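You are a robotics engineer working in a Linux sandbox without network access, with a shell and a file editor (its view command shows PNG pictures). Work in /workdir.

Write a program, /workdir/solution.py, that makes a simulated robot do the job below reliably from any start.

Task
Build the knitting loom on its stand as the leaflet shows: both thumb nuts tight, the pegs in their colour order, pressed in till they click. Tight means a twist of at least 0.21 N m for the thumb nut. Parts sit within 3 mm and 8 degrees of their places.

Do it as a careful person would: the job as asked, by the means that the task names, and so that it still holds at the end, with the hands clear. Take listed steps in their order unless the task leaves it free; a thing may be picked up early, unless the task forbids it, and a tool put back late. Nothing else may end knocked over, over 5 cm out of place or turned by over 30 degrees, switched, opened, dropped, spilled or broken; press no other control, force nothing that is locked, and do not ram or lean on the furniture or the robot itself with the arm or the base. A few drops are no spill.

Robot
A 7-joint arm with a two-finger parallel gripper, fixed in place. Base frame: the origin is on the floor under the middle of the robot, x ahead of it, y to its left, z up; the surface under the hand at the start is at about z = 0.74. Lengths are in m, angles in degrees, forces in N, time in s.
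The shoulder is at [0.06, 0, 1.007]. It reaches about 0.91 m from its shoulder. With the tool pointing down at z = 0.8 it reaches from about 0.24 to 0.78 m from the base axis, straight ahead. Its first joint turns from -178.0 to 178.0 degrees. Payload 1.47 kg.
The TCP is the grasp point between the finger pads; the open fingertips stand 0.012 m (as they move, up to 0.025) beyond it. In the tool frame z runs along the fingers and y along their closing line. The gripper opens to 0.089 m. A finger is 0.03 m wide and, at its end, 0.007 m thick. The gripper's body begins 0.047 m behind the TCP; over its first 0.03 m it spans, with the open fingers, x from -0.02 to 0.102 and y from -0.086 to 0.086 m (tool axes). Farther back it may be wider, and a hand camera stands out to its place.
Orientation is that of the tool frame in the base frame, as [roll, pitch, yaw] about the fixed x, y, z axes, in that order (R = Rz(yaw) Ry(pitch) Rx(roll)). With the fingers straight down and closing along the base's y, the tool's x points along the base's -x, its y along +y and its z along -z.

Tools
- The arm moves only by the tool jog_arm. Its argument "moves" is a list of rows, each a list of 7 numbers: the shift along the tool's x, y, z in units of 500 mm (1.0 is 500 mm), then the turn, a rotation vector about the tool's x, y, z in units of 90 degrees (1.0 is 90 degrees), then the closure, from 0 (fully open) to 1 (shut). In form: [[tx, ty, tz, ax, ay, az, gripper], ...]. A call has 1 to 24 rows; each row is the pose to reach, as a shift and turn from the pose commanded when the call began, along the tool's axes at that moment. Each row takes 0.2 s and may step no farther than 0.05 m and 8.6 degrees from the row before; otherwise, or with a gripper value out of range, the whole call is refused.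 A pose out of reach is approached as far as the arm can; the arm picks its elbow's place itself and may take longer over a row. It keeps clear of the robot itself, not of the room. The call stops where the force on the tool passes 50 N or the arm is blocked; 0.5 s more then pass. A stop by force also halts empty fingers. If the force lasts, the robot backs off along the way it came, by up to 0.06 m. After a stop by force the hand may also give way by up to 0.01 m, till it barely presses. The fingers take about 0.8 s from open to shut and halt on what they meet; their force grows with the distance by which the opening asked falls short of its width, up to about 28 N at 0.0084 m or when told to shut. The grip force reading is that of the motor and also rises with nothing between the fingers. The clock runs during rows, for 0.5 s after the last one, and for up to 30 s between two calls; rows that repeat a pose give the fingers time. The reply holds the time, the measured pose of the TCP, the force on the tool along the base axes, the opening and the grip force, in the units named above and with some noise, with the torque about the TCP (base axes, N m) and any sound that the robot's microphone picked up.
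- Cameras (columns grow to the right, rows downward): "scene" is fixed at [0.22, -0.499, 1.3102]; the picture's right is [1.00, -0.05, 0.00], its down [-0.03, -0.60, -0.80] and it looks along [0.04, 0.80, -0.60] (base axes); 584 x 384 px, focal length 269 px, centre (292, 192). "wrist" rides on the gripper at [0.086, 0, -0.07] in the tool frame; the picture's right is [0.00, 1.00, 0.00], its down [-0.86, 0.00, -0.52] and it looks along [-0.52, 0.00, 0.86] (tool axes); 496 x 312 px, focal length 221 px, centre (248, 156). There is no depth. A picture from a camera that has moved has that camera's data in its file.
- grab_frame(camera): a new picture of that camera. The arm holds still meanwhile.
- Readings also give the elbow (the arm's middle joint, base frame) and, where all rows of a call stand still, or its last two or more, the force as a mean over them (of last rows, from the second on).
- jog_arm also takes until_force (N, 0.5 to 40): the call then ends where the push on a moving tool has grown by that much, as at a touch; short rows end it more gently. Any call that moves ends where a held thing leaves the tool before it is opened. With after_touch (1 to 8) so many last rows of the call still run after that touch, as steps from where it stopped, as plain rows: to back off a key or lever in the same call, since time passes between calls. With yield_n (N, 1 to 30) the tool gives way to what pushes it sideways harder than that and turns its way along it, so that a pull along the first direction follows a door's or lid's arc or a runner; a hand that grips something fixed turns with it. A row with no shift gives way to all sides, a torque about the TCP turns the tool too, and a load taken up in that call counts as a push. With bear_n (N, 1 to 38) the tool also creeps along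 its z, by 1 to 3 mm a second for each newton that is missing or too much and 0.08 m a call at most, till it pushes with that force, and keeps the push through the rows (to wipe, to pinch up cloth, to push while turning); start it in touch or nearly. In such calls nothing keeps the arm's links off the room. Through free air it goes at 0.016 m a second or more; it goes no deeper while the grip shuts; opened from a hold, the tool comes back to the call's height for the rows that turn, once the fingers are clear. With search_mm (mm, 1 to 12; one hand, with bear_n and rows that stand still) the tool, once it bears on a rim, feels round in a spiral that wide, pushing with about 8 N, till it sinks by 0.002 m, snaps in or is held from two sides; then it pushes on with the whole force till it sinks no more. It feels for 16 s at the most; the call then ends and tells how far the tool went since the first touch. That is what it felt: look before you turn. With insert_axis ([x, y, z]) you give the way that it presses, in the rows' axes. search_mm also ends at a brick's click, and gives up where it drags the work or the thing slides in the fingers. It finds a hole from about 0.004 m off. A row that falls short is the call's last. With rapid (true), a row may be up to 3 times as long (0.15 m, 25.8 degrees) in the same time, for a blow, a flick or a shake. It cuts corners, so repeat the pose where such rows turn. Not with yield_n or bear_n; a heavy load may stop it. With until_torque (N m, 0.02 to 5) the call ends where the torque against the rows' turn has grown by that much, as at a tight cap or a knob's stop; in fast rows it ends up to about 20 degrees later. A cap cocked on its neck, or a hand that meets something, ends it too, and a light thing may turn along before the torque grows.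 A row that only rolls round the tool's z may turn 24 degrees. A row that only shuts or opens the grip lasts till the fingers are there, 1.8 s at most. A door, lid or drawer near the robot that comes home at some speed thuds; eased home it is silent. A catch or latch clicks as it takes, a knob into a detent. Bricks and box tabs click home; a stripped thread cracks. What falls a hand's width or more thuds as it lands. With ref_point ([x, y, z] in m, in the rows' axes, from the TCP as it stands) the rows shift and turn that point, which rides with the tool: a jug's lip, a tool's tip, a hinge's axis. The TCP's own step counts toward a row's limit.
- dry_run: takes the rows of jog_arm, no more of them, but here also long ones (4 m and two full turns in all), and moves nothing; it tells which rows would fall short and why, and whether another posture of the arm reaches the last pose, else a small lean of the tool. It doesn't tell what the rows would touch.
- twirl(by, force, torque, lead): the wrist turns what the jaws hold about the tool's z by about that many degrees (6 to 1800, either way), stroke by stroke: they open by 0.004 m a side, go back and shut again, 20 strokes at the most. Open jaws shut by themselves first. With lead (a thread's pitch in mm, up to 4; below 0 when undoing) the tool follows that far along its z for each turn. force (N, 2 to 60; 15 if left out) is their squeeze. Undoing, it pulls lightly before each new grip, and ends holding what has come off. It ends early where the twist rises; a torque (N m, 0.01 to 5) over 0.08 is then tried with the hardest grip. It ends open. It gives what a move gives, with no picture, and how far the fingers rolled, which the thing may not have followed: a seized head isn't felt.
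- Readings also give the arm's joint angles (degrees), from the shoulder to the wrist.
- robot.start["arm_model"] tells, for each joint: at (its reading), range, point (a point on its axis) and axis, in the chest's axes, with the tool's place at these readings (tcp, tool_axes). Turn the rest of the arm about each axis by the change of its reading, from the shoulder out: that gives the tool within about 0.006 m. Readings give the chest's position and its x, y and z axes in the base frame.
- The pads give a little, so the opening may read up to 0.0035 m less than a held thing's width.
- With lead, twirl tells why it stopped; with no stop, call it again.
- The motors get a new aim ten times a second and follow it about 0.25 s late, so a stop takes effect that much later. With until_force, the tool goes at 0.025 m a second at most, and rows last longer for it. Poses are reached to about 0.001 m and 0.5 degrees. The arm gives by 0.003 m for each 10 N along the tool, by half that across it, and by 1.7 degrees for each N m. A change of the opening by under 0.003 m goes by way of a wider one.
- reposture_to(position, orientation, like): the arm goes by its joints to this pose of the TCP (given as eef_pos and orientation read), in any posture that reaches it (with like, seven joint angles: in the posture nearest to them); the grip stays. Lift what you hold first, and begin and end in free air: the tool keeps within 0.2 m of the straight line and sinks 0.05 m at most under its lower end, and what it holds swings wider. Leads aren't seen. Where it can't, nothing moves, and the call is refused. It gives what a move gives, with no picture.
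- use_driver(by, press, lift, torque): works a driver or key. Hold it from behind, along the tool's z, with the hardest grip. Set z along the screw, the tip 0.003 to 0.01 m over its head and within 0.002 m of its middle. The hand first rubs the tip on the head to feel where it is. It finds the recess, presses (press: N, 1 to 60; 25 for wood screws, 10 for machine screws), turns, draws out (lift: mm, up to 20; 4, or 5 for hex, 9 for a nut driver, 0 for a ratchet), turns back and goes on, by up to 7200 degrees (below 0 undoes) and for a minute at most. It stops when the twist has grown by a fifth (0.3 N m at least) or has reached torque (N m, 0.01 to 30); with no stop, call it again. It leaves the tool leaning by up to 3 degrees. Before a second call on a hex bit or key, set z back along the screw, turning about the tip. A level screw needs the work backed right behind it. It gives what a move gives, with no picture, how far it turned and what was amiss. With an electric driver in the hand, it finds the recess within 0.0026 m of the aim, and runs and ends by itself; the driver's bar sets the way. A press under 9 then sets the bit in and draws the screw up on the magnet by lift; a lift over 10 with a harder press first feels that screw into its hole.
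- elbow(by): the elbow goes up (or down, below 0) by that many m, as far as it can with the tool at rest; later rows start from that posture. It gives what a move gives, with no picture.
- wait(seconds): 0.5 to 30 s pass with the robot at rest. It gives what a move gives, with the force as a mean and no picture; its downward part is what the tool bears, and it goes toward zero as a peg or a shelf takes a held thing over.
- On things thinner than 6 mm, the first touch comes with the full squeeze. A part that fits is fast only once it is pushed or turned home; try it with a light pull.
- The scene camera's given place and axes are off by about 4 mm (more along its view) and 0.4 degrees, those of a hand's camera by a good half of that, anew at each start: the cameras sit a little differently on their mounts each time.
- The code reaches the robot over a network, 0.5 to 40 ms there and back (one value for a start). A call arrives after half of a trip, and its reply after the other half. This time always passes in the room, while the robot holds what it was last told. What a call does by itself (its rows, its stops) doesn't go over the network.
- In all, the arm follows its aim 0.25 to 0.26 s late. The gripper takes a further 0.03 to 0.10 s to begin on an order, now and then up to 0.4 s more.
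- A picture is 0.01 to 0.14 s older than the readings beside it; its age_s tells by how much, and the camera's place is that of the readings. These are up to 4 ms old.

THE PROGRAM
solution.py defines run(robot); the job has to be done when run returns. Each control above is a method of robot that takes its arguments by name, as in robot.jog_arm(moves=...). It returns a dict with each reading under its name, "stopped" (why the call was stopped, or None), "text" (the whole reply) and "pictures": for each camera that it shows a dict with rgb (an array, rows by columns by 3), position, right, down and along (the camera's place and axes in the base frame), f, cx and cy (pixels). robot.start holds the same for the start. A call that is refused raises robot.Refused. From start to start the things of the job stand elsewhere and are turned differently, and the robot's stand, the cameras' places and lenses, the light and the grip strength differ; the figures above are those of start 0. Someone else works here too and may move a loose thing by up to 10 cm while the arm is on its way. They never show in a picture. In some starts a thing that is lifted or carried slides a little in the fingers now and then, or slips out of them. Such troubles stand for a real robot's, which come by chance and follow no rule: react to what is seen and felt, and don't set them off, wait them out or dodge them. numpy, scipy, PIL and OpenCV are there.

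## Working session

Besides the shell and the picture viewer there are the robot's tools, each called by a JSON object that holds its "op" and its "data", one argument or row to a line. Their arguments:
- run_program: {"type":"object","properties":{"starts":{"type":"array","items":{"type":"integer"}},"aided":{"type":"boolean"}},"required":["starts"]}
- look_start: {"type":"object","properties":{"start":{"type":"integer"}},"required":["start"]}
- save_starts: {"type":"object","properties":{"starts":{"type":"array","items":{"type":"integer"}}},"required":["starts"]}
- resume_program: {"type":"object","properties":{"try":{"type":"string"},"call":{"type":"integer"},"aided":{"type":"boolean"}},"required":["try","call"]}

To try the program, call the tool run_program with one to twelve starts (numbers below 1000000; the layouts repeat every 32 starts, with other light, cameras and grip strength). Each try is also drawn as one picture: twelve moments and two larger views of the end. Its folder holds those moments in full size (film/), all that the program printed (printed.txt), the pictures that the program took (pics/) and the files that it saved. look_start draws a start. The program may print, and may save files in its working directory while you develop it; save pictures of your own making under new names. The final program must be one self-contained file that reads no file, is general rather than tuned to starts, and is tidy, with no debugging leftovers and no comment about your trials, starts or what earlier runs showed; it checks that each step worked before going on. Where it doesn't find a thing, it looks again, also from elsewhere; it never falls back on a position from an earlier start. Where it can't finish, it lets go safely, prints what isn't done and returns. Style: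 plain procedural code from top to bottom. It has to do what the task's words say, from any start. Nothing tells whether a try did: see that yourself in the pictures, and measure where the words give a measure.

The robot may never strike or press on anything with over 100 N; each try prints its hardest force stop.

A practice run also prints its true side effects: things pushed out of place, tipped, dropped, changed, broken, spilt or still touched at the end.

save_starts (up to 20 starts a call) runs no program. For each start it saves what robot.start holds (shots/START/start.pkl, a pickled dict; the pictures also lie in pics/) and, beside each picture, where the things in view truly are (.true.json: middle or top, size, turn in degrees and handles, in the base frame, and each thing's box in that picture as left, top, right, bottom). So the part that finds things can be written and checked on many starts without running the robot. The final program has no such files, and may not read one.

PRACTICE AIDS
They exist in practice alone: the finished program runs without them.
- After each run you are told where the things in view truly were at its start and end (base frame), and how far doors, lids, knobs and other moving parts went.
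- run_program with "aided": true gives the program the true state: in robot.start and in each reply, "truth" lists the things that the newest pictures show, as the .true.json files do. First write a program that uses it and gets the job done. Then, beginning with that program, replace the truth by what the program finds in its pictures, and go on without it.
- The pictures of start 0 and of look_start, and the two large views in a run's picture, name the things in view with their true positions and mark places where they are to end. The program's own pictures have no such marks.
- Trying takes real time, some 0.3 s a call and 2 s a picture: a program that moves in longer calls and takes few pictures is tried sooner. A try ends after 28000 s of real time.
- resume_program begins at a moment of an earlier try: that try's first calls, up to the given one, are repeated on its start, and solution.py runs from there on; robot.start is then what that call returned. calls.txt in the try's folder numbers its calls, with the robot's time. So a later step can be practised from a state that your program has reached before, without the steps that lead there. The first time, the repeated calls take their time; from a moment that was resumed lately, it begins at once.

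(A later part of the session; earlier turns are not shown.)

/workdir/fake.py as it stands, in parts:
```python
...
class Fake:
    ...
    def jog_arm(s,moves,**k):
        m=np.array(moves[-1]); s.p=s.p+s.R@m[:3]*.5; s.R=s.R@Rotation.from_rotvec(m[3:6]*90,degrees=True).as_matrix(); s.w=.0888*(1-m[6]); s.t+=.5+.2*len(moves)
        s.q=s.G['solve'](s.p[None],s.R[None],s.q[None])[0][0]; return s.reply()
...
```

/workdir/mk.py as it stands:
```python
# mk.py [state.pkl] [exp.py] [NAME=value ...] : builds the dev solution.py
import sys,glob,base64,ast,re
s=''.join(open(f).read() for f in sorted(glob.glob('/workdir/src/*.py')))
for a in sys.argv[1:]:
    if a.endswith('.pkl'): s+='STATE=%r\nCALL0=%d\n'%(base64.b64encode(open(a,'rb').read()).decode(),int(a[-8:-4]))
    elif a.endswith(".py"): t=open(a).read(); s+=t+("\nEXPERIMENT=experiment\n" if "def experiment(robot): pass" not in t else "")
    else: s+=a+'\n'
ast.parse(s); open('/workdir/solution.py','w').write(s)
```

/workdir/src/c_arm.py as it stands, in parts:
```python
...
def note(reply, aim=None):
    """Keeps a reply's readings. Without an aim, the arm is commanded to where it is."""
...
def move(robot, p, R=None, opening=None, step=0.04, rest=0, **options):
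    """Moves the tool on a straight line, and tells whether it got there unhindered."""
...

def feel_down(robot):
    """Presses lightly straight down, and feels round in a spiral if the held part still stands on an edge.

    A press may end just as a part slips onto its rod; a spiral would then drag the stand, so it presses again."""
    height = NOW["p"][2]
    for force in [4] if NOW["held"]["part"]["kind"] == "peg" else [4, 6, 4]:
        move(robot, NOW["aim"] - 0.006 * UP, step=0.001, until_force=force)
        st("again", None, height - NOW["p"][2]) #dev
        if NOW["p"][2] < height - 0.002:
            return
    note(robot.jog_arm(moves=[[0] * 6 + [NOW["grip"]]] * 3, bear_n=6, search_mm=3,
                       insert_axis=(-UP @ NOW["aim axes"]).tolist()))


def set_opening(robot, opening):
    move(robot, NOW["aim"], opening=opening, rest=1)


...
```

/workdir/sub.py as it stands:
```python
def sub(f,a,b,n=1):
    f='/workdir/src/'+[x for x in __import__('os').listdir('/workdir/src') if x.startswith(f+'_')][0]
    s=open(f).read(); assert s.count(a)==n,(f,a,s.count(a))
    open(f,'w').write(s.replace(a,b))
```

View /workdir/runs/044_start2018/film.png

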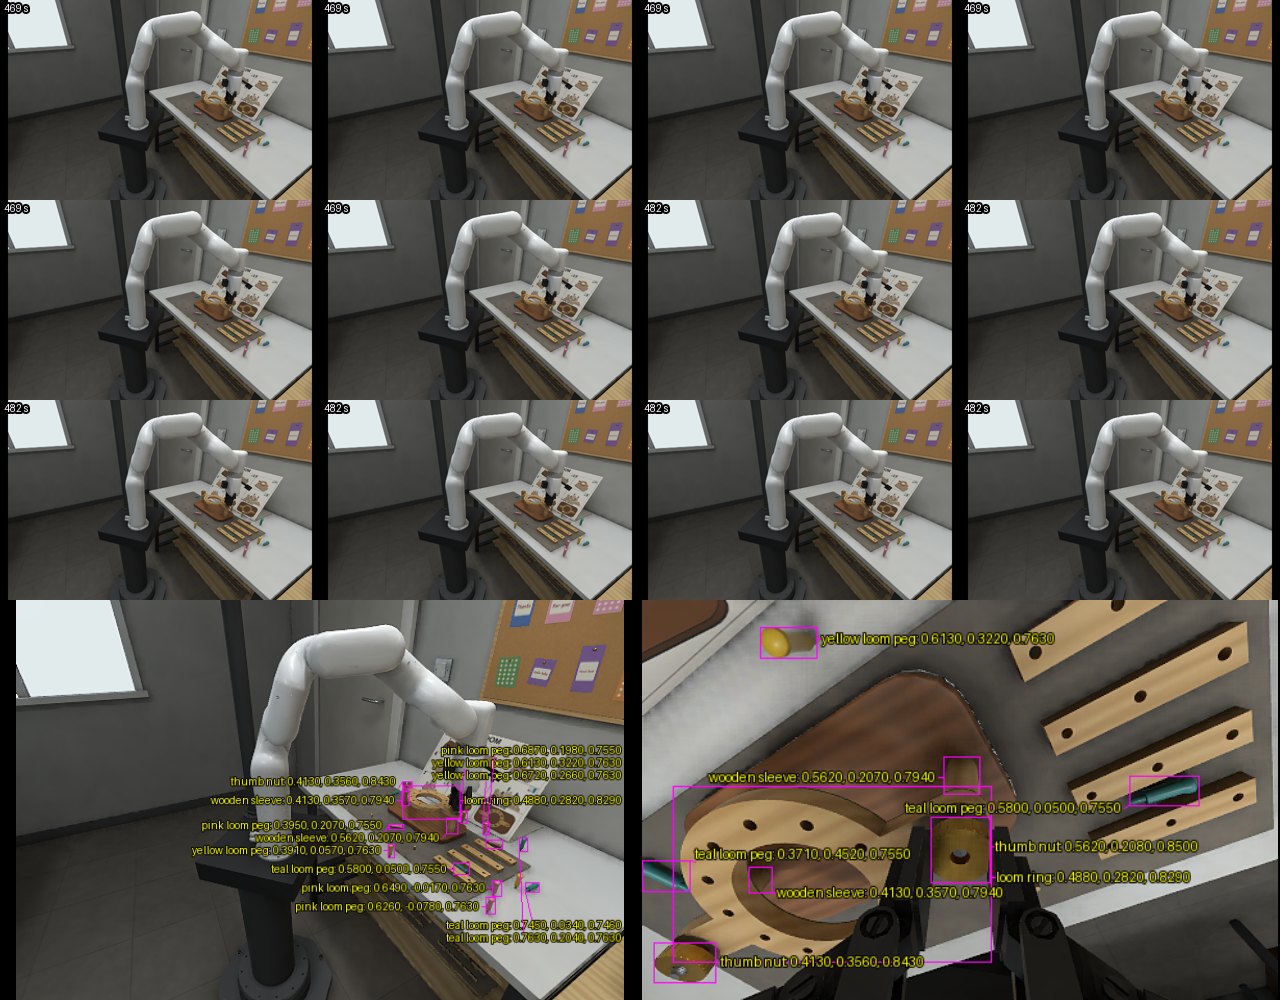

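```bash
cd /workdir && cat > solution.py <<'EOF'
import numpy as np
from scipy.spatial.transform import Rotation
def run(robot):
    s = robot.start
    print(s["eef_pos"], s["ft_force"], s["gripper_width"], s["orientation"])
    R = Rotation.from_euler("xyz", s["orientation"], degrees=True).as_matrix()
    def show(tag, r): print(tag, r["time_s"], (np.array(r["eef_pos"]) - s["eef_pos"]) * 1000, r["ft_force"], r["gripper_width"], r["stopped"])
    show("down", robot.jog_arm(moves=[[0, 0, 0.002 * k, 0, 0, 0, 1.0] for k in range(1, 12)], until_force=4))
    for k in range(3):
        show("bear", robot.jog_arm(moves=[[0] * 6 + [1.0]] * 4, bear_n=6, insert_axis=(np.array([0, 0, -1.0]) @ R).tolist()))
EOF
```

```text
(no output)
```

{"op": "resume_program", "data": {
  "try": "042_start2018",
  "call": 231,
  "aided": true
}}

```text
start 2018: the program ran to its end; ended at 476 s after 4 calls; force stops 0; side effects: loom nut is still touched; picture: runs/045_start2018/film.png
truly, at the start (base frame, m): loom ring middle [0.231, 0.429, 0.756], turned 146.0 degrees; wooden sleeve middle [0.458, 0.118, 0.776], turned 100.0 degrees; wooden sleeve middle [0.475, 0.03, 0.776], turned -122.0 degrees; thumb nut middle [0.34, 0.107, 0.747], turned -9.0 degrees; thumb nut middle [0.247, 0.201, 0.747], turned -23.0 degrees; pink loom peg middle [0.395, 0.207, 0.755], turned 86.0 degrees; teal loom peg middle [0.745, 0.034, 0.746], turned 134.0 degrees; yellow loom peg middle [0.391, 0.057, 0.763], turned -136.0 degrees; pink loom peg middle [0.626, -0.078, 0.763], turned -99.0 degrees; teal loom peg middle [0.606, 0.17, 0.755], turned 39.0 degrees; yellow loom peg middle [0.672, 0.266, 0.763], turned -14.0 degrees; pink loom peg middle [0.649, -0.017, 0.763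], turned 172.0 degrees; teal loom peg middle [0.58, 0.05, 0.755], turned 40.0 degrees; yellow loom peg middle [0.613, 0.322, 0.763], turned -78.0 degrees; pink loom peg middle [0.687, 0.198, 0.755], turned 56.0 degrees; teal loom peg middle [0.763, 0.204, 0.763], turned -114.0 degrees
truly, at the end (base frame, m): loom ring middle [0.488, 0.282, 0.829], turned 135.0 degrees; wooden sleeve middle [0.413, 0.357, 0.794], turned 130.0 degrees; wooden sleeve middle [0.562, 0.207, 0.794], turned -99.0 degrees; thumb nut middle [0.413, 0.356, 0.843], turned -162.0 degrees; thumb nut middle [0.562, 0.208, 0.85], turned -53.0 degrees; pink loom peg middle [0.395, 0.207, 0.755], turned 86.0 degrees; teal loom peg middle [0.745, 0.034, 0.746], turned 134.0 degrees; yellow loom peg middle [0.391, 0.057, 0.763], turned -136.0 degrees; pink loom peg middle [0.626, -0.078, 0.763], turned -99.0 degrees; teal loom peg middle [0.371, 0.452, 0.755], turned -35.0 degrees; yellow loom peg middle [0.672, 0.266, 0.763], turned -14.0 degrees; pink loom peg middle [0.649, -0.017, 0.763], turned 172.0 degrees; teal loom peg middle [0.58, 0.05, 0.755], turned 40.0 degrees; yellow loom peg middle [0.613, 0.322, 0.763], turned -78.0 degrees; pink loom peg middle [0.687, 0.198, 0.755], turned 56.0 degrees; teal loom peg middle [0.763, 0.204, 0.763], turned -114.0 degrees
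[0.5607, 0.2079, 0.8881] [0.8, -0.7, 0.3] 0.0253 [-179.9, -0.2, 15.1]
down 472.2 [  0.6  -0.5 -10. ] [-0.7, -1.7, 1.9] 0.0253 None
bear 473.5 [  0.6  -0.4 -10. ] [-2.2, -3.7, 4.5] 0.0253 None
bear 474.8 [  0.6  -0.4 -10. ] [-2.4, -3.4, 5.1] 0.0253 None
bear 476.1 [  0.6  -0.3 -10. ] [-1.3, -2.3, 6.1] 0.0253 None
```

```bash
cd /workdir && python3 - <<'EOF'
from sub import sub
old=open('src/c_arm.py').read()
a=old.index('def feel_down'); b=old.index('def set_opening')
new='''def feel_down(robot):
    """Presses down lightly, then steadily, and feels round in a spiral only if the held part still stands on an edge.

    A spiral would drag the stand along if the part had slipped onto its rod by then."""
    height, down = NOW["p"][2], (-UP @ NOW["aim axes"]).tolist()
    still = [[0] * 6 + [NOW["grip"]]]
    move(robot, NOW["aim"] - 0.006 * UP, step=0.001, until_force=4)
    if NOW["p"][2] > height - 0.002 and NOW["held"]["part"]["kind"] != "peg":
        note(robot.jog_arm(moves=still * 7, bear_n=6, insert_axis=down))
    if NOW["p"][2] > height - 0.002:
        note(robot.jog_arm(moves=still * 3, bear_n=6, search_mm=3, insert_axis=down))


'''
open('src/c_arm.py','w').write(old[:a]+new+old[b:])
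EOF
python3 mk.py MAXREAL=7000 MAXTROUBLE=12 && python3 -c "import solution"
```

```text
(no output)
```

{"op": "run_program", "data": {
  "starts": [2024,2025,2026,2027,2028,2029,2030,2031,2032,2033,2034,2035],
  "aided": false
}}

```text
start 2024: the program ran to its end; ended at 1204 s after 638 calls; force stops 0; side effects: none; picture: runs/046_start2024/film.png
truly, at the start (base frame, m): loom ring middle [0.271, 0.517, 0.755], turned 24.0 degrees; wooden sleeve middle [0.39, 0.273, 0.776], turned 86.0 degrees; wooden sleeve middle [0.535, 0.125, 0.776], turned -112.0 degrees; thumb nut middle [0.4, 0.184, 0.747], turned -20.0 degrees; thumb nut middle [0.489, 0.102, 0.747], turned 90.0 degrees; pink loom peg middle [0.557, 0.197, 0.755], turned 85.0 degrees; teal loom peg middle [0.459, 0.135, 0.763], turned 92.0 degrees; yellow loom peg middle [0.689, 0.059, 0.755], turned 156.0 degrees; pink loom peg middle [0.79, 0.093, 0.763], turned -153.0 degrees; teal loom peg middle [0.696, -0.014, 0.763], turned 146.0 degrees; yellow loom peg middle [0.554, 0.054, 0.763], turned -44.0 degrees; pink loom peg middle [0.763, 0.114, 0.763], turned -55.0 degrees; teal loom peg middle [0.746, 0.029, 0.763], turned 116.0 degrees; yellow loom peg middle [0.616, 0.038, 0.755], turned -103.0 degrees; pink loom peg middle [0.763, 0.313, 0.763], turned 149.0 degrees; teal loom peg middle [0.782, 0.147, 0.754], turned 26.0 degrees
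truly, at the end (base frame, m): loom ring middle [0.559, 0.354, 0.829], turned -45.0 degrees; wooden sleeve middle [0.483, 0.428, 0.794], turned -81.0 degrees; thumb nut middle [0.484, 0.428, 0.843], turned -28.0 degrees; thumb nut middle [0.632, 0.279, 0.843], turned 141.0 degrees; pink loom peg middle [0.511, 0.382, 0.849], turned -123.0 degrees; teal loom peg middle [0.504, 0.354, 0.848], turned 152.0 degrees; yellow loom peg middle [0.606, 0.381, 0.848], turned -139.0 degrees; pink loom peg middle [0.586, 0.401, 0.848], turned -124.0 degrees; teal loom peg middle [0.614, 0.354, 0.849], turned -137.0 degrees; yellow loom peg middle [0.586, 0.306, 0.848], turned -28.0 degrees; pink loom peg middle [0.606, 0.326, 0.848], turned 5.0 degrees; teal loom peg middle [0.558, 0.299, 0.848], turned 101.0 degrees; yellow loom peg middle [0.511, 0.327, 0.849], turned 120.0 degrees; pink loom peg middle [0.531, 0.306, 0.848], turned 149.0 degrees; teal loom peg middle [0.559, 0.409, 0.848], turned 44.0 degrees; yellow loom peg middle [0.532, 0.402, 0.848], turned -108.0 degrees
Mishap: the peg isn't in the grip
The loom is built.

start 2025: the program ran to its end; ended at 1100 s after 600 calls; force stops 0; side effects: none; picture: runs/046_start2025/film.png
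truly, at the start (base frame, m): loom ring middle [0.283, 0.527, 0.755], turned 43.0 degrees; wooden sleeve middle [0.296, 0.367, 0.776], turned -121.0 degrees; wooden sleeve middle [0.805, 0.088, 0.767], turned -101.0 degrees; thumb nut middle [0.341, 0.207, 0.747], turned -59.0 degrees; thumb nut middle [0.391, 0.258, 0.756], turned 162.0 degrees; pink loom peg middle [0.583, 0.168, 0.755], turned -15.0 degrees; teal loom peg middle [0.47, 0.086, 0.763], turned -134.0 degrees; yellow loom peg middle [0.477, 0.039, 0.763], turned -152.0 degrees; pink loom peg middle [0.374, 0.165, 0.763], turned -33.0 degrees; teal loom peg middle [0.824, 0.167, 0.763], turned -81.0 degrees; yellow loom peg middle [0.504, -0.002, 0.763], turned 111.0 degrees; pink loom peg middle [0.687, 0.296, 0.763], turned -18.0 degrees; yellow loom peg middle [0.56, -0.003, 0.763], turned -108.0 degrees; pink loom peg middle [0.629, -0.027, 0.763], turned -92.0 degrees; teal loom peg middle [0.667, -0.043, 0.763], turned -47.0 degrees; yellow loom peg middle [0.753, 0.254, 0.763], turned -3.0 degrees
truly, at the end (base frame, m): loom ring middle [0.523, 0.316, 0.829], turned -45.0 degrees; wooden sleeve middle [0.45, 0.391, 0.794], turned -135.0 degrees; wooden sleeve middle [0.599, 0.243, 0.794], turned -84.0 degrees; thumb nut middle [0.598, 0.243, 0.843], turned -109.0 degrees; thumb nut middle [0.45, 0.391, 0.843], turned 110.0 degrees; pink loom peg middle [0.551, 0.364, 0.849], turned 22.0 degrees; teal loom peg middle [0.469, 0.316, 0.848], turned -75.0 degrees; yellow loom peg middle [0.476, 0.289, 0.848], turned -32.0 degrees; pink loom peg middle [0.476, 0.344, 0.849], turned -18.0 degrees; teal loom peg middle [0.524, 0.372, 0.849], turned -68.0 degrees; yellow loom peg middle [0.496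, 0.364, 0.848], turned 137.0 degrees; pink loom peg middle [0.496, 0.269, 0.849], turned 9.0 degrees; teal loom peg middle [0.524, 0.261, 0.848], turned 102.0 degrees; yellow loom peg middle [0.551, 0.269, 0.849], turned -77.0 degrees; pink loom peg middle [0.571, 0.289, 0.849], turned -63.0 degrees; teal loom peg middle [0.579, 0.317, 0.849], turned 28.0 degrees
Mishap: the ring isn't in the grip
The loom is built.

start 2026: the program ran to its end; ended at 1427 s after 823 calls; force stops 0; side effects: none; picture: runs/046_start2026/film.png
truly, at the start (base frame, m): loom ring middle [0.268, 0.629, 0.756], turned 66.0 degrees; wooden sleeve middle [0.397, 0.431, 0.776], turned -60.0 degrees; wooden sleeve middle [0.767, 0.194, 0.767], turned -94.0 degrees; thumb nut middle [0.376, 0.544, 0.756], turned 47.0 degrees; thumb nut middle [0.747, 0.424, 0.756], turned -53.0 degrees; pink loom peg middle [0.548, 0.214, 0.75], turned 131.0 degrees; teal loom peg middle [0.586, 0.245, 0.755], turned -146.0 degrees; yellow loom peg middle [0.453, 0.453, 0.755], turned -42.0 degrees; pink loom peg middle [0.74, 0.228, 0.763], turned -65.0 degrees; teal loom peg middle [0.483, 0.267, 0.763], turned -32.0 degrees; yellow loom peg middle [0.862, 0.35, 0.763], turned -48.0 degrees; pink loom peg middle [0.344, 0.414, 0.763], turned 58.0 degrees; teal loom peg middle [0.623, 0.173, 0.755], turned 52.0 degrees; yellow loom peg middle [0.839, 0.298, 0.763], turned -13.0 degrees; pink loom peg middle [0.707, 0.181, 0.763], turned 151.0 degrees; teal loom peg middle [0.653, 0.382, 0.763], turned 112.0 degrees
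truly, at the end (base frame, m): loom ring middle [0.557, 0.494, 0.829], turned 134.0 degrees; wooden sleeve middle [0.483, 0.57, 0.794], turned -80.0 degrees; thumb nut middle [0.484, 0.57, 0.843], turned 6.0 degrees; thumb nut middle [0.63, 0.419, 0.843], turned -79.0 degrees; pink loom peg middle [0.585, 0.541, 0.849], turned 145.0 degrees; teal loom peg middle [0.558, 0.549, 0.849], turned 48.0 degrees; yellow loom peg middle [0.584, 0.446, 0.848], turned -176.0 degrees; pink loom peg middle [0.604, 0.466, 0.848], turned -34.0 degrees; teal loom peg middle [0.502, 0.495, 0.849], turned 14.0 degrees; yellow loom peg middle [0.531, 0.543, 0.849], turned -47.0 degrees; pink loom peg middle [0.529, 0.447, 0.848], turned 43.0 degrees; teal loom peg middle [0.556, 0.439, 0.848], turned -153.0 degrees; yellow loom peg middle [0.509, 0.468, 0.849], turned -26.0 degrees; pink loom peg middle [0.51, 0.523, 0.848], turned -180.0 degrees; teal loom peg middle [0.612, 0.493, 0.848], turned -22.0 degrees; yellow loom peg middle [0.605, 0.521, 0.848], turned 50.0 degrees
Mishap: the nut isn't in the grip
Mishap: a part is no longer where it was
Mishap: the arm was stopped on its way
Mishap: the peg doesn't take hold in its hole
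Mishap: the peg isn't in the grip
The loom is built.

start 2027: the program ran to its end; ended at 1274 s after 705 calls; force stops 0; side effects: none; picture: runs/046_start2027/film.png
truly, at the start (base frame, m): loom ring middle [0.227, 0.483, 0.754], turned 24.0 degrees; wooden sleeve middle [0.405, 0.209, 0.776], turned -107.0 degrees; wooden sleeve middle [0.458, 0.144, 0.776], turned 118.0 degrees; thumb nut middle [0.208, 0.263, 0.747], turned 94.0 degrees; thumb nut middle [0.564, -0.059, 0.756], turned 118.0 degrees; pink loom peg middle [0.45, 0.018, 0.763], turned 156.0 degrees; teal loom peg middle [0.713, 0.038, 0.763], turned -94.0 degrees; yellow loom peg middle [0.716, 0.167, 0.755], turned -103.0 degrees; pink loom peg middle [0.356, 0.107, 0.763], turned -38.0 degrees; teal loom peg middle [0.78, 0.047, 0.763], turned 20.0 degrees; yellow loom peg middle [0.535, -0.027, 0.755], turned 147.0 degrees; pink loom peg middle [0.417, 0.035, 0.763], turned 173.0 degrees; teal loom peg middle [0.305, 0.146, 0.763], turned 118.0 degrees; yellow loom peg middle [0.517, 0.019, 0.755], turned 27.0 degrees; pink loom peg middle [0.664, 0.131, 0.755], turned -121.0 degrees; teal loom peg middle [0.692, -0.026, 0.763], turned 167.0 degrees
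truly, at the end (base frame, m): loom ring middle [0.488, 0.281, 0.829], turned -45.0 degrees; wooden sleeve middle [0.412, 0.355, 0.794], turned -110.0 degrees; wooden sleeve middle [0.562, 0.208, 0.794], turned 129.0 degrees; thumb nut middle [0.413, 0.355, 0.843], turned 68.0 degrees; thumb nut middle [0.562, 0.207, 0.843], turned 102.0 degrees; pink loom peg middle [0.461, 0.233, 0.849], turned -175.0 degrees; teal loom peg middle [0.433, 0.281, 0.849], turned -20.0 degrees; yellow loom peg middle [0.536, 0.309, 0.848], turned 44.0 degrees; pink loom peg middle [0.515, 0.329, 0.848], turned -22.0 degrees; teal loom peg middle [0.488, 0.336, 0.849], turned 60.0 degrees; yellow loom peg middle [0.44, 0.253, 0.849], turned 103.0 degrees; pink loom peg middle [0.535, 0.254, 0.848], turned -155.0 degrees; teal loom peg middle [0.488, 0.226, 0.849], turned 72.0 degrees; yellow loom peg middle [0.515, 0.233, 0.848], turned -148.0 degrees; pink loom peg middle [0.44, 0.308, 0.848], turned -7.0 degrees; teal loom peg middle [0.543, 0.281, 0.848], turned -119.0 degrees
The loom is built.

start 2028: the program ran to its end; ended at 1476 s after 806 calls; force stops 0; side effects: none; picture: runs/046_start2028/film.png
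truly, at the start (base frame, m): loom ring middle [0.308, 0.493, 0.756], turned 32.0 degrees; wooden sleeve middle [0.703, 0.354, 0.767], turned 104.0 degrees; wooden sleeve middle [0.85, 0.133, 0.767], turned -48.0 degrees; thumb nut middle [0.492, 0.249, 0.756], turned -171.0 degrees; thumb nut middle [0.562, 0.125, 0.756], turned 177.0 degrees; pink loom peg middle [0.652, 0.008, 0.755], turned 33.0 degrees; teal loom peg middle [0.731, 0.282, 0.755], turned 171.0 degrees; yellow loom peg middle [0.499, 0.199, 0.755], turned 113.0 degrees; pink loom peg middle [0.317, 0.263, 0.746], turned -134.0 degrees; teal loom peg middle [0.593, 0.04, 0.763], turned -151.0 degrees; yellow loom peg middle [0.703, 0.227, 0.755], turned 30.0 degrees; pink loom peg middle [0.447, 0.459, 0.755], turned 122.0 degrees; teal loom peg middle [0.516, 0.17, 0.755], turned 36.0 degrees; yellow loom peg middle [0.762, 0.157, 0.755], turned 38.0 degrees; pink loom peg middle [0.661, 0.395, 0.763], turned 124.0 degrees; teal loom peg middle [0.411, 0.193, 0.763], turned 1.0 degrees
truly, at the end (base frame, m): loom ring middle [0.557, 0.354, 0.829], turned -45.0 degrees; thumb nut middle [0.632, 0.279, 0.843], turned 90.0 degrees; thumb nut middle [0.484, 0.428, 0.843], turned 178.0 degrees; pink loom peg middle [0.53, 0.306, 0.848], turned 132.0 degrees; teal loom peg middle [0.557, 0.409, 0.848], turned -40.0 degrees; yellow loom peg middle [0.51, 0.326, 0.848], turned 119.0 degrees; pink loom peg middle [0.51, 0.381, 0.849], turned 135.0 degrees; teal loom peg middle [0.612, 0.354, 0.848], turned -76.0 degrees; yellow loom peg middle [0.53, 0.401, 0.848], turned 31.0 degrees; pink loom peg middle [0.585, 0.401, 0.849], turned 122.0 degrees; teal loom peg middle [0.557, 0.299, 0.848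], turned -121.0 degrees; yellow loom peg middle [0.605, 0.381, 0.848], turned -151.0 degrees; pink loom peg middle [0.605, 0.326, 0.849], turned 126.0 degrees; teal loom peg middle [0.502, 0.354, 0.849], turned 47.0 degrees; yellow loom peg middle [0.585, 0.306, 0.849], turned -41.0 degrees; loom stand middle [0.558, 0.353, 0.801], turned -45.0 degrees
The loom is built.

start 2029: the program ran to its end; ended at 1482 s after 865 calls; force stops 0; side effects: none; picture: runs/046_start2029/film.png
truly, at the start (base frame, m): loom ring middle [0.277, 0.457, 0.756], turned -131.0 degrees; wooden sleeve middle [0.31, 0.29, 0.749], turned -44.0 degrees; wooden sleeve middle [0.539, 0.122, 0.776], turned -92.0 degrees; thumb nut middle [0.399, 0.231, 0.751], turned 154.0 degrees; thumb nut middle [0.726, 0.091, 0.756], turned -62.0 degrees; pink loom peg middle [0.733, 0.023, 0.763], turned 26.0 degrees; teal loom peg middle [0.683, 0.017, 0.746], turned -51.0 degrees; yellow loom peg middle [0.763, 0.062, 0.763], turned -51.0 degrees; pink loom peg middle [0.477, 0.104, 0.763], turned -129.0 degrees; teal loom peg middle [0.606, 0.094, 0.755], turned -138.0 degrees; yellow loom peg middle [0.77, 0.308, 0.763], turned -48.0 degrees; pink loom peg middle [0.816, 0.122, 0.763], turned -3.0 degrees; teal loom peg middle [0.744, 0.193, 0.762], turned 131.0 degrees; yellow loom peg middle [0.614, 0.436, 0.763], turned -100.0 degrees; pink loom peg middle [0.779, 0.252, 0.754], turned 168.0 degrees; teal loom peg middle [0.457, 0.19, 0.754], turned -105.0 degrees
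truly, at the end (base frame, m): loom ring middle [0.557, 0.353, 0.829], turned 136.0 degrees; wooden sleeve middle [0.482, 0.427, 0.794], turned -68.0 degrees; thumb nut middle [0.482, 0.427, 0.843], turned -151.0 degrees; thumb nut middle [0.632, 0.28, 0.843], turned -108.0 degrees; pink loom peg middle [0.605, 0.326, 0.848], turned 56.0 degrees; teal loom peg middle [0.612, 0.354, 0.848], turned 132.0 degrees; yellow loom peg middle [0.586, 0.306, 0.848], turned -21.0 degrees; pink loom peg middle [0.585, 0.401, 0.849], turned -116.0 degrees; teal loom peg middle [0.557, 0.408, 0.848], turned 32.0 degrees; yellow loom peg middle [0.529, 0.401, 0.848], turned -48.0 degrees; pink loom peg middle [0.53, 0.306, 0.849], turned 10.0 degrees; teal loom peg middle [0.503, 0.353, 0.849], turned 101.0 degrees; yellow loom peg middle [0.605, 0.381, 0.848], turned 66.0 degrees; pink loom peg middle [0.51, 0.38, 0.848], turned 136.0 degrees; teal loom peg middle [0.558, 0.298, 0.848], turned -119.0 degrees; yellow loom peg middle [0.51, 0.326, 0.849], turned 83.0 degrees
Mishap: the nut isn't in the grip
The loom is built.

start 2030: the program ran to its end; ended at 1457 s after 802 calls; force stops 0; side effects: none; picture: runs/046_start2030/film.png
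truly, at the start (base frame, m): loom ring middle [0.117, 0.628, 0.756], turned 176.0 degrees; wooden sleeve middle [0.321, 0.218, 0.767], turned 24.0 degrees; wooden sleeve middle [0.223, 0.395, 0.776], turned 30.0 degrees; thumb nut middle [0.218, 0.331, 0.747], turned 7.0 degrees; thumb nut middle [0.141, 0.417, 0.751], turned -38.0 degrees; pink loom peg middle [0.405, 0.222, 0.755], turned -141.0 degrees; teal loom peg middle [0.608, 0.344, 0.754], turned 137.0 degrees; yellow loom peg middle [0.36, 0.2, 0.763], turned 127.0 degrees; pink loom peg middle [0.258, 0.369, 0.755], turned 86.0 degrees; teal loom peg middle [0.558, 0.118, 0.763], turned -125.0 degrees; yellow loom peg middle [0.485, 0.138, 0.755], turned 148.0 degrees; pink loom peg middle [0.395, 0.151, 0.763], turned 100.0 degrees; teal loom peg middle [0.569, 0.169, 0.763], turned 155.0 degrees; yellow loom peg middle [0.27, 0.422, 0.755], turned -71.0 degrees; pink loom peg middle [0.504, 0.103, 0.763], turned -129.0 degrees; teal loom peg middle [0.498, 0.28, 0.761], turned -98.0 degrees
truly, at the end (base frame, m): loom ring middle [0.381, 0.461, 0.829], turned 134.0 degrees; wooden sleeve middle [0.308, 0.534, 0.794], turned 53.0 degrees; wooden sleeve middle [0.454, 0.385, 0.794], turned 22.0 degrees; thumb nut middle [0.308, 0.535, 0.843], turned -1.0 degrees; thumb nut middle [0.454, 0.385, 0.843], turned 131.0 degrees; pink loom peg middle [0.409, 0.508, 0.848], turned 99.0 degrees; teal loom peg middle [0.38, 0.406, 0.848], turned -62.0 degrees; yellow loom peg middle [0.354, 0.509, 0.848], turned 128.0 degrees; pink loom peg middle [0.353, 0.413, 0.848], turned -31.0 degrees; teal loom peg middle [0.326, 0.462, 0.849], turned -64.0 degrees; yellow loom peg middle [0.429, 0.488, 0.848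], turned -151.0 degrees; pink loom peg middle [0.428, 0.432, 0.849], turned 116.0 degrees; teal loom peg middle [0.436, 0.46, 0.849], turned -146.0 degrees; yellow loom peg middle [0.333, 0.434, 0.849], turned 117.0 degrees; pink loom peg middle [0.334, 0.489, 0.848], turned -85.0 degrees; teal loom peg middle [0.382, 0.516, 0.848], turned 138.0 degrees
Mishap: the peg doesn't take hold in its hole
Mishap: a part is no longer where it was
Mishap: the peg isn't in the grip
The loom is built.

start 2031: the program ran to its end; ended at 1268 s after 683 calls; force stops 0; side effects: none; picture: runs/046_start2031/film.png
truly, at the start (base frame, m): loom ring middle [0.182, 0.534, 0.756], turned 34.0 degrees; wooden sleeve middle [0.545, 0.384, 0.767], turned -29.0 degrees; wooden sleeve middle [0.225, 0.221, 0.767], turned -72.0 degrees; thumb nut middle [0.295, 0.234, 0.756], turned -122.0 degrees; thumb nut middle [0.361, 0.157, 0.756], turned -75.0 degrees; pink loom peg middle [0.703, 0.222, 0.763], turned -37.0 degrees; teal loom peg middle [0.546, 0.055, 0.763], turned -104.0 degrees; yellow loom peg middle [0.588, 0.14, 0.763], turned -121.0 degrees; pink loom peg middle [0.145, 0.334, 0.763], turned -165.0 degrees; yellow loom peg middle [0.535, 0.17, 0.755], turned 55.0 degrees; pink loom peg middle [0.381, 0.231, 0.755], turned -69.0 degrees; teal loom peg middle [0.27, 0.302, 0.755], turned 164.0 degrees; yellow loom peg middle [0.41, 0.131, 0.755], turned -48.0 degrees; pink loom peg middle [0.491, 0.145, 0.755], turned -143.0 degrees; teal loom peg middle [0.449, 0.04, 0.763], turned 161.0 degrees; yellow loom peg middle [0.28, 0.187, 0.763], turned 128.0 degrees
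truly, at the end (base frame, m): loom ring middle [0.383, 0.389, 0.829], turned -45.0 degrees; wooden sleeve middle [0.308, 0.462, 0.794], turned 39.0 degrees; thumb nut middle [0.308, 0.463, 0.843], turned -124.0 degrees; thumb nut middle [0.458, 0.315, 0.843], turned -92.0 degrees; pink loom peg middle [0.431, 0.362, 0.849], turned -6.0 degrees; teal loom peg middle [0.328, 0.389, 0.849], turned -29.0 degrees; yellow loom peg middle [0.411, 0.342, 0.849], turned -105.0 degrees; pink loom peg middle [0.356, 0.341, 0.849], turned 173.0 degrees; teal loom peg middle [0.438, 0.39, 0.849], turned 6.0 degrees; yellow loom peg middle [0.43, 0.417, 0.848], turned -148.0 degrees; pink loom peg middle [0.335, 0.416, 0.848], turned 30.0 degrees; teal loom peg middle [0.383, 0.444, 0.848], turned 48.0 degrees; yellow loom peg middle [0.336, 0.361, 0.849], turned 46.0 degrees; pink loom peg middle [0.41, 0.437, 0.848], turned 29.0 degrees; teal loom peg middle [0.384, 0.334, 0.849], turned 144.0 degrees; yellow loom peg middle [0.355, 0.436, 0.849], turned 112.0 degrees
The loom is built.

start 2032: the program ran to its end; ended at 1194 s after 613 calls; force stops 0; side effects: none; picture: runs/046_start2032/film.png
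truly, at the start (base frame, m): loom ring middle [0.233, 0.434, 0.756], turned -118.0 degrees; wooden sleeve middle [0.457, 0.128, 0.776], turned 0.0 degrees; wooden sleeve middle [0.741, 0.204, 0.749], turned 136.0 degrees; thumb nut middle [0.393, 0.208, 0.756], turned 124.0 degrees; thumb nut middle [0.532, 0.098, 0.756], turned 3.0 degrees; pink loom peg middle [0.722, 0.092, 0.755], turned 112.0 degrees; teal loom peg middle [0.347, 0.091, 0.763], turned -39.0 degrees; yellow loom peg middle [0.593, -0.095, 0.763], turned -148.0 degrees; pink loom peg middle [0.362, 0.228, 0.755], turned -139.0 degrees; teal loom peg middle [0.53, -0.022, 0.754], turned -89.0 degrees; yellow loom peg middle [0.429, 0.066, 0.763], turned 68.0 degrees; pink loom peg middle [0.349, 0.139, 0.763], turned 155.0 degrees; teal loom peg middle [0.578, 0.344, 0.763], turned 122.0 degrees; yellow loom peg middle [0.647, 0.141, 0.755], turned -140.0 degrees; teal loom peg middle [0.467, 0.011, 0.763], turned -176.0 degrees; yellow loom peg middle [0.5, 0.039, 0.755], turned 117.0 degrees
truly, at the end (base frame, m): loom ring middle [0.485, 0.281, 0.829], turned 134.0 degrees; thumb nut middle [0.412, 0.357, 0.843], turned -48.0 degrees; thumb nut middle [0.558, 0.206, 0.843], turned -37.0 degrees; pink loom peg middle [0.513, 0.329, 0.848], turned 81.0 degrees; teal loom peg middle [0.486, 0.336, 0.848], turned -69.0 degrees; yellow loom peg middle [0.512, 0.234, 0.849], turned -100.0 degrees; pink loom peg middle [0.438, 0.31, 0.849], turned -92.0 degrees; teal loom peg middle [0.43, 0.282, 0.848], turned -152.0 degrees; yellow loom peg middle [0.458, 0.329, 0.848], turned 82.0 degrees; pink loom peg middle [0.457, 0.234, 0.849], turned 156.0 degrees; teal loom peg middle [0.54, 0.281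, 0.848], turned -177.0 degrees; yellow loom peg middle [0.533, 0.308, 0.848], turned -17.0 degrees; pink loom peg middle [0.532, 0.253, 0.849], turned -42.0 degrees; teal loom peg middle [0.484, 0.226, 0.848], turned 169.0 degrees; yellow loom peg middle [0.438, 0.255, 0.848], turned 120.0 degrees; loom stand middle [0.485, 0.281, 0.801], turned -46.0 degrees
The loom is built.

start 2033: the program ran to its end; ended at 1253 s after 672 calls; force stops 0; side effects: none; picture: runs/046_start2033/film.png
truly, at the start (base frame, m): loom ring middle [0.334, 0.564, 0.756], turned -125.0 degrees; wooden sleeve middle [0.371, 0.302, 0.776], turned -128.0 degrees; wooden sleeve middle [0.293, 0.31, 0.767], turned 56.0 degrees; thumb nut middle [0.455, 0.163, 0.747], turned 102.0 degrees; thumb nut middle [0.566, 0.081, 0.756], turned 29.0 degrees; pink loom peg middle [0.832, 0.24, 0.763], turned 107.0 degrees; teal loom peg middle [0.646, 0.207, 0.755], turned -177.0 degrees; yellow loom peg middle [0.776, 0.247, 0.755], turned -137.0 degrees; pink loom peg middle [0.321, 0.26, 0.763], turned 2.0 degrees; teal loom peg middle [0.567, 0.014, 0.763], turned -46.0 degrees; yellow loom peg middle [0.423, 0.245, 0.755], turned -82.0 degrees; pink loom peg middle [0.531, 0.151, 0.755], turned 33.0 degrees; teal loom peg middle [0.723, 0.066, 0.763], turned 76.0 degrees; yellow loom peg middle [0.493, 0.129, 0.763], turned 92.0 degrees; pink loom peg middle [0.628, 0.034, 0.755], turned 113.0 degrees; teal loom peg middle [0.757, 0.049, 0.763], turned 42.0 degrees
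truly, at the end (base frame, m): loom ring middle [0.557, 0.353, 0.829], turned 135.0 degrees; wooden sleeve middle [0.482, 0.427, 0.794], turned -128.0 degrees; wooden sleeve middle [0.632, 0.278, 0.794], turned 26.0 degrees; thumb nut middle [0.483, 0.427, 0.843], turned 79.0 degrees; thumb nut middle [0.632, 0.278, 0.843], turned 29.0 degrees; pink loom peg middle [0.53, 0.306, 0.849], turned 122.0 degrees; teal loom peg middle [0.558, 0.408, 0.849], turned 77.0 degrees; yellow loom peg middle [0.605, 0.381, 0.848], turned -41.0 degrees; pink loom peg middle [0.605, 0.326, 0.849], turned -15.0 degrees; teal loom peg middle [0.503, 0.354, 0.849], turned 28.0 degrees; yellow loom peg middle [0.53, 0.401, 0.848], turned 30.0 degrees; pink loom peg middle [0.51, 0.381, 0.848], turned 139.0 degrees; teal loom peg middle [0.558, 0.298, 0.849], turned 45.0 degrees; yellow loom peg middle [0.585, 0.306, 0.849], turned 107.0 degrees; pink loom peg middle [0.585, 0.401, 0.849], turned 124.0 degrees; teal loom peg middle [0.612, 0.354, 0.848], turned 117.0 degrees
The loom is built.

start 2034: the program ran to its end; ended at 1209 s after 655 calls; force stops 0; side effects: none; picture: runs/046_start2034/film.png
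truly, at the start (base frame, m): loom ring middle [0.297, 0.458, 0.756], turned -153.0 degrees; wooden sleeve middle [0.499, 0.098, 0.749], turned 137.0 degrees; wooden sleeve middle [0.735, -0.048, 0.767], turned 56.0 degrees; thumb nut middle [0.436, 0.217, 0.756], turned -135.0 degrees; thumb nut middle [0.534, 0.059, 0.747], turned -179.0 degrees; pink loom peg middle [0.759, 0.036, 0.763], turned -114.0 degrees; teal loom peg middle [0.647, 0.028, 0.755], turned -167.0 degrees; yellow loom peg middle [0.583, 0.177, 0.755], turned -94.0 degrees; pink loom peg middle [0.678, 0.009, 0.755], turned 66.0 degrees; teal loom peg middle [0.596, 0.033, 0.763], turned -110.0 degrees; yellow loom peg middle [0.582, 0.123, 0.755], turned -5.0 degrees; pink loom peg middle [0.774, 0.089, 0.755], turned -122.0 degrees; teal loom peg middle [0.668, -0.048, 0.763], turned 7.0 degrees; pink loom peg middle [0.851, 0.235, 0.763], turned -161.0 degrees; teal loom peg middle [0.814, 0.262, 0.763], turned -54.0 degrees; yellow loom peg middle [0.518, 0.204, 0.755], turned 68.0 degrees
truly, at the end (base frame, m): loom ring middle [0.594, 0.317, 0.829], turned 135.0 degrees; wooden sleeve middle [0.669, 0.242, 0.794], turned 128.0 degrees; wooden sleeve middle [0.519, 0.391, 0.794], turned 115.0 degrees; thumb nut middle [0.668, 0.243, 0.843], turned -167.0 degrees; thumb nut middle [0.519, 0.391, 0.843], turned -172.0 degrees; pink loom peg middle [0.567, 0.269, 0.848], turned -69.0 degrees; teal loom peg middle [0.649, 0.317, 0.848], turned 29.0 degrees; yellow loom peg middle [0.622, 0.269, 0.848], turned -148.0 degrees; pink loom peg middle [0.642, 0.289, 0.848], turned 122.0 degrees; teal loom peg middle [0.595, 0.262, 0.848], turned -123.0 degrees; yellow loom peg middle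 [0.567, 0.364, 0.848], turned 31.0 degrees; pink loom peg middle [0.547, 0.344, 0.848], turned 1.0 degrees; teal loom peg middle [0.594, 0.372, 0.848], turned 5.0 degrees; yellow loom peg middle [0.547, 0.289, 0.848], turned 133.0 degrees; pink loom peg middle [0.622, 0.365, 0.849], turned -161.0 degrees; teal loom peg middle [0.54, 0.316, 0.848], turned -39.0 degrees
The loom is built.

start 2035: the program ran to its end; ended at 1238 s after 641 calls; force stops 0; side effects: none; picture: runs/046_start2035/film.png
truly, at the start (base frame, m): loom ring middle [0.24, 0.647, 0.754], turned -73.0 degrees; wooden sleeve middle [0.513, 0.296, 0.776], turned -55.0 degrees; wooden sleeve middle [0.352, 0.482, 0.776], turned 62.0 degrees; thumb nut middle [0.288, 0.395, 0.747], turned 51.0 degrees; thumb nut middle [0.583, 0.166, 0.756], turned 50.0 degrees; pink loom peg middle [0.791, 0.322, 0.763], turned -28.0 degrees; teal loom peg middle [0.408, 0.38, 0.755], turned -151.0 degrees; yellow loom peg middle [0.815, 0.257, 0.763], turned -90.0 degrees; pink loom peg middle [0.532, 0.267, 0.755], turned 32.0 degrees; teal loom peg middle [0.624, 0.333, 0.755], turned 143.0 degrees; yellow loom peg middle [0.816, 0.355, 0.746], turned 112.0 degrees; pink loom peg middle [0.721, 0.187, 0.763], turned 174.0 degrees; teal loom peg middle [0.516, 0.199, 0.755], turned 149.0 degrees; yellow loom peg middle [0.381, 0.315, 0.746], turned 48.0 degrees; pink loom peg middle [0.779, 0.267, 0.763], turned -45.0 degrees; teal loom peg middle [0.409, 0.236, 0.763], turned 30.0 degrees
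truly, at the end (base frame, m): loom ring middle [0.523, 0.46, 0.829], turned -45.0 degrees; wooden sleeve middle [0.449, 0.534, 0.794], turned -24.0 degrees; wooden sleeve middle [0.597, 0.386, 0.794], turned 33.0 degrees; thumb nut middle [0.449, 0.534, 0.843], turned 39.0 degrees; thumb nut middle [0.597, 0.385, 0.843], turned 9.0 degrees; pink loom peg middle [0.57, 0.433, 0.849], turned -11.0 degrees; teal loom peg middle [0.523, 0.405, 0.848], turned -119.0 degrees; yellow loom peg middle [0.475, 0.433, 0.848], turned -74.0 degrees; pink loom peg middle [0.475, 0.488, 0.849], turned -107.0 degrees; teal loom peg middle [0.578, 0.46, 0.848], turned 44.0 degrees; yellow loom peg middle [0.495, 0.508, 0.848], turned 171.0 degrees; teal loom peg middle [0.523, 0.515, 0.848], turned 56.0 degrees; yellow loom peg middle [0.57, 0.488, 0.848], turned -76.0 degrees; pink loom peg middle [0.55, 0.508, 0.849], turned -30.0 degrees; teal loom peg middle [0.468, 0.46, 0.849], turned 75.0 degrees; yellow loom peg middle [0.55, 0.412, 0.848], turned 142.0 degrees
The loom is built.
```

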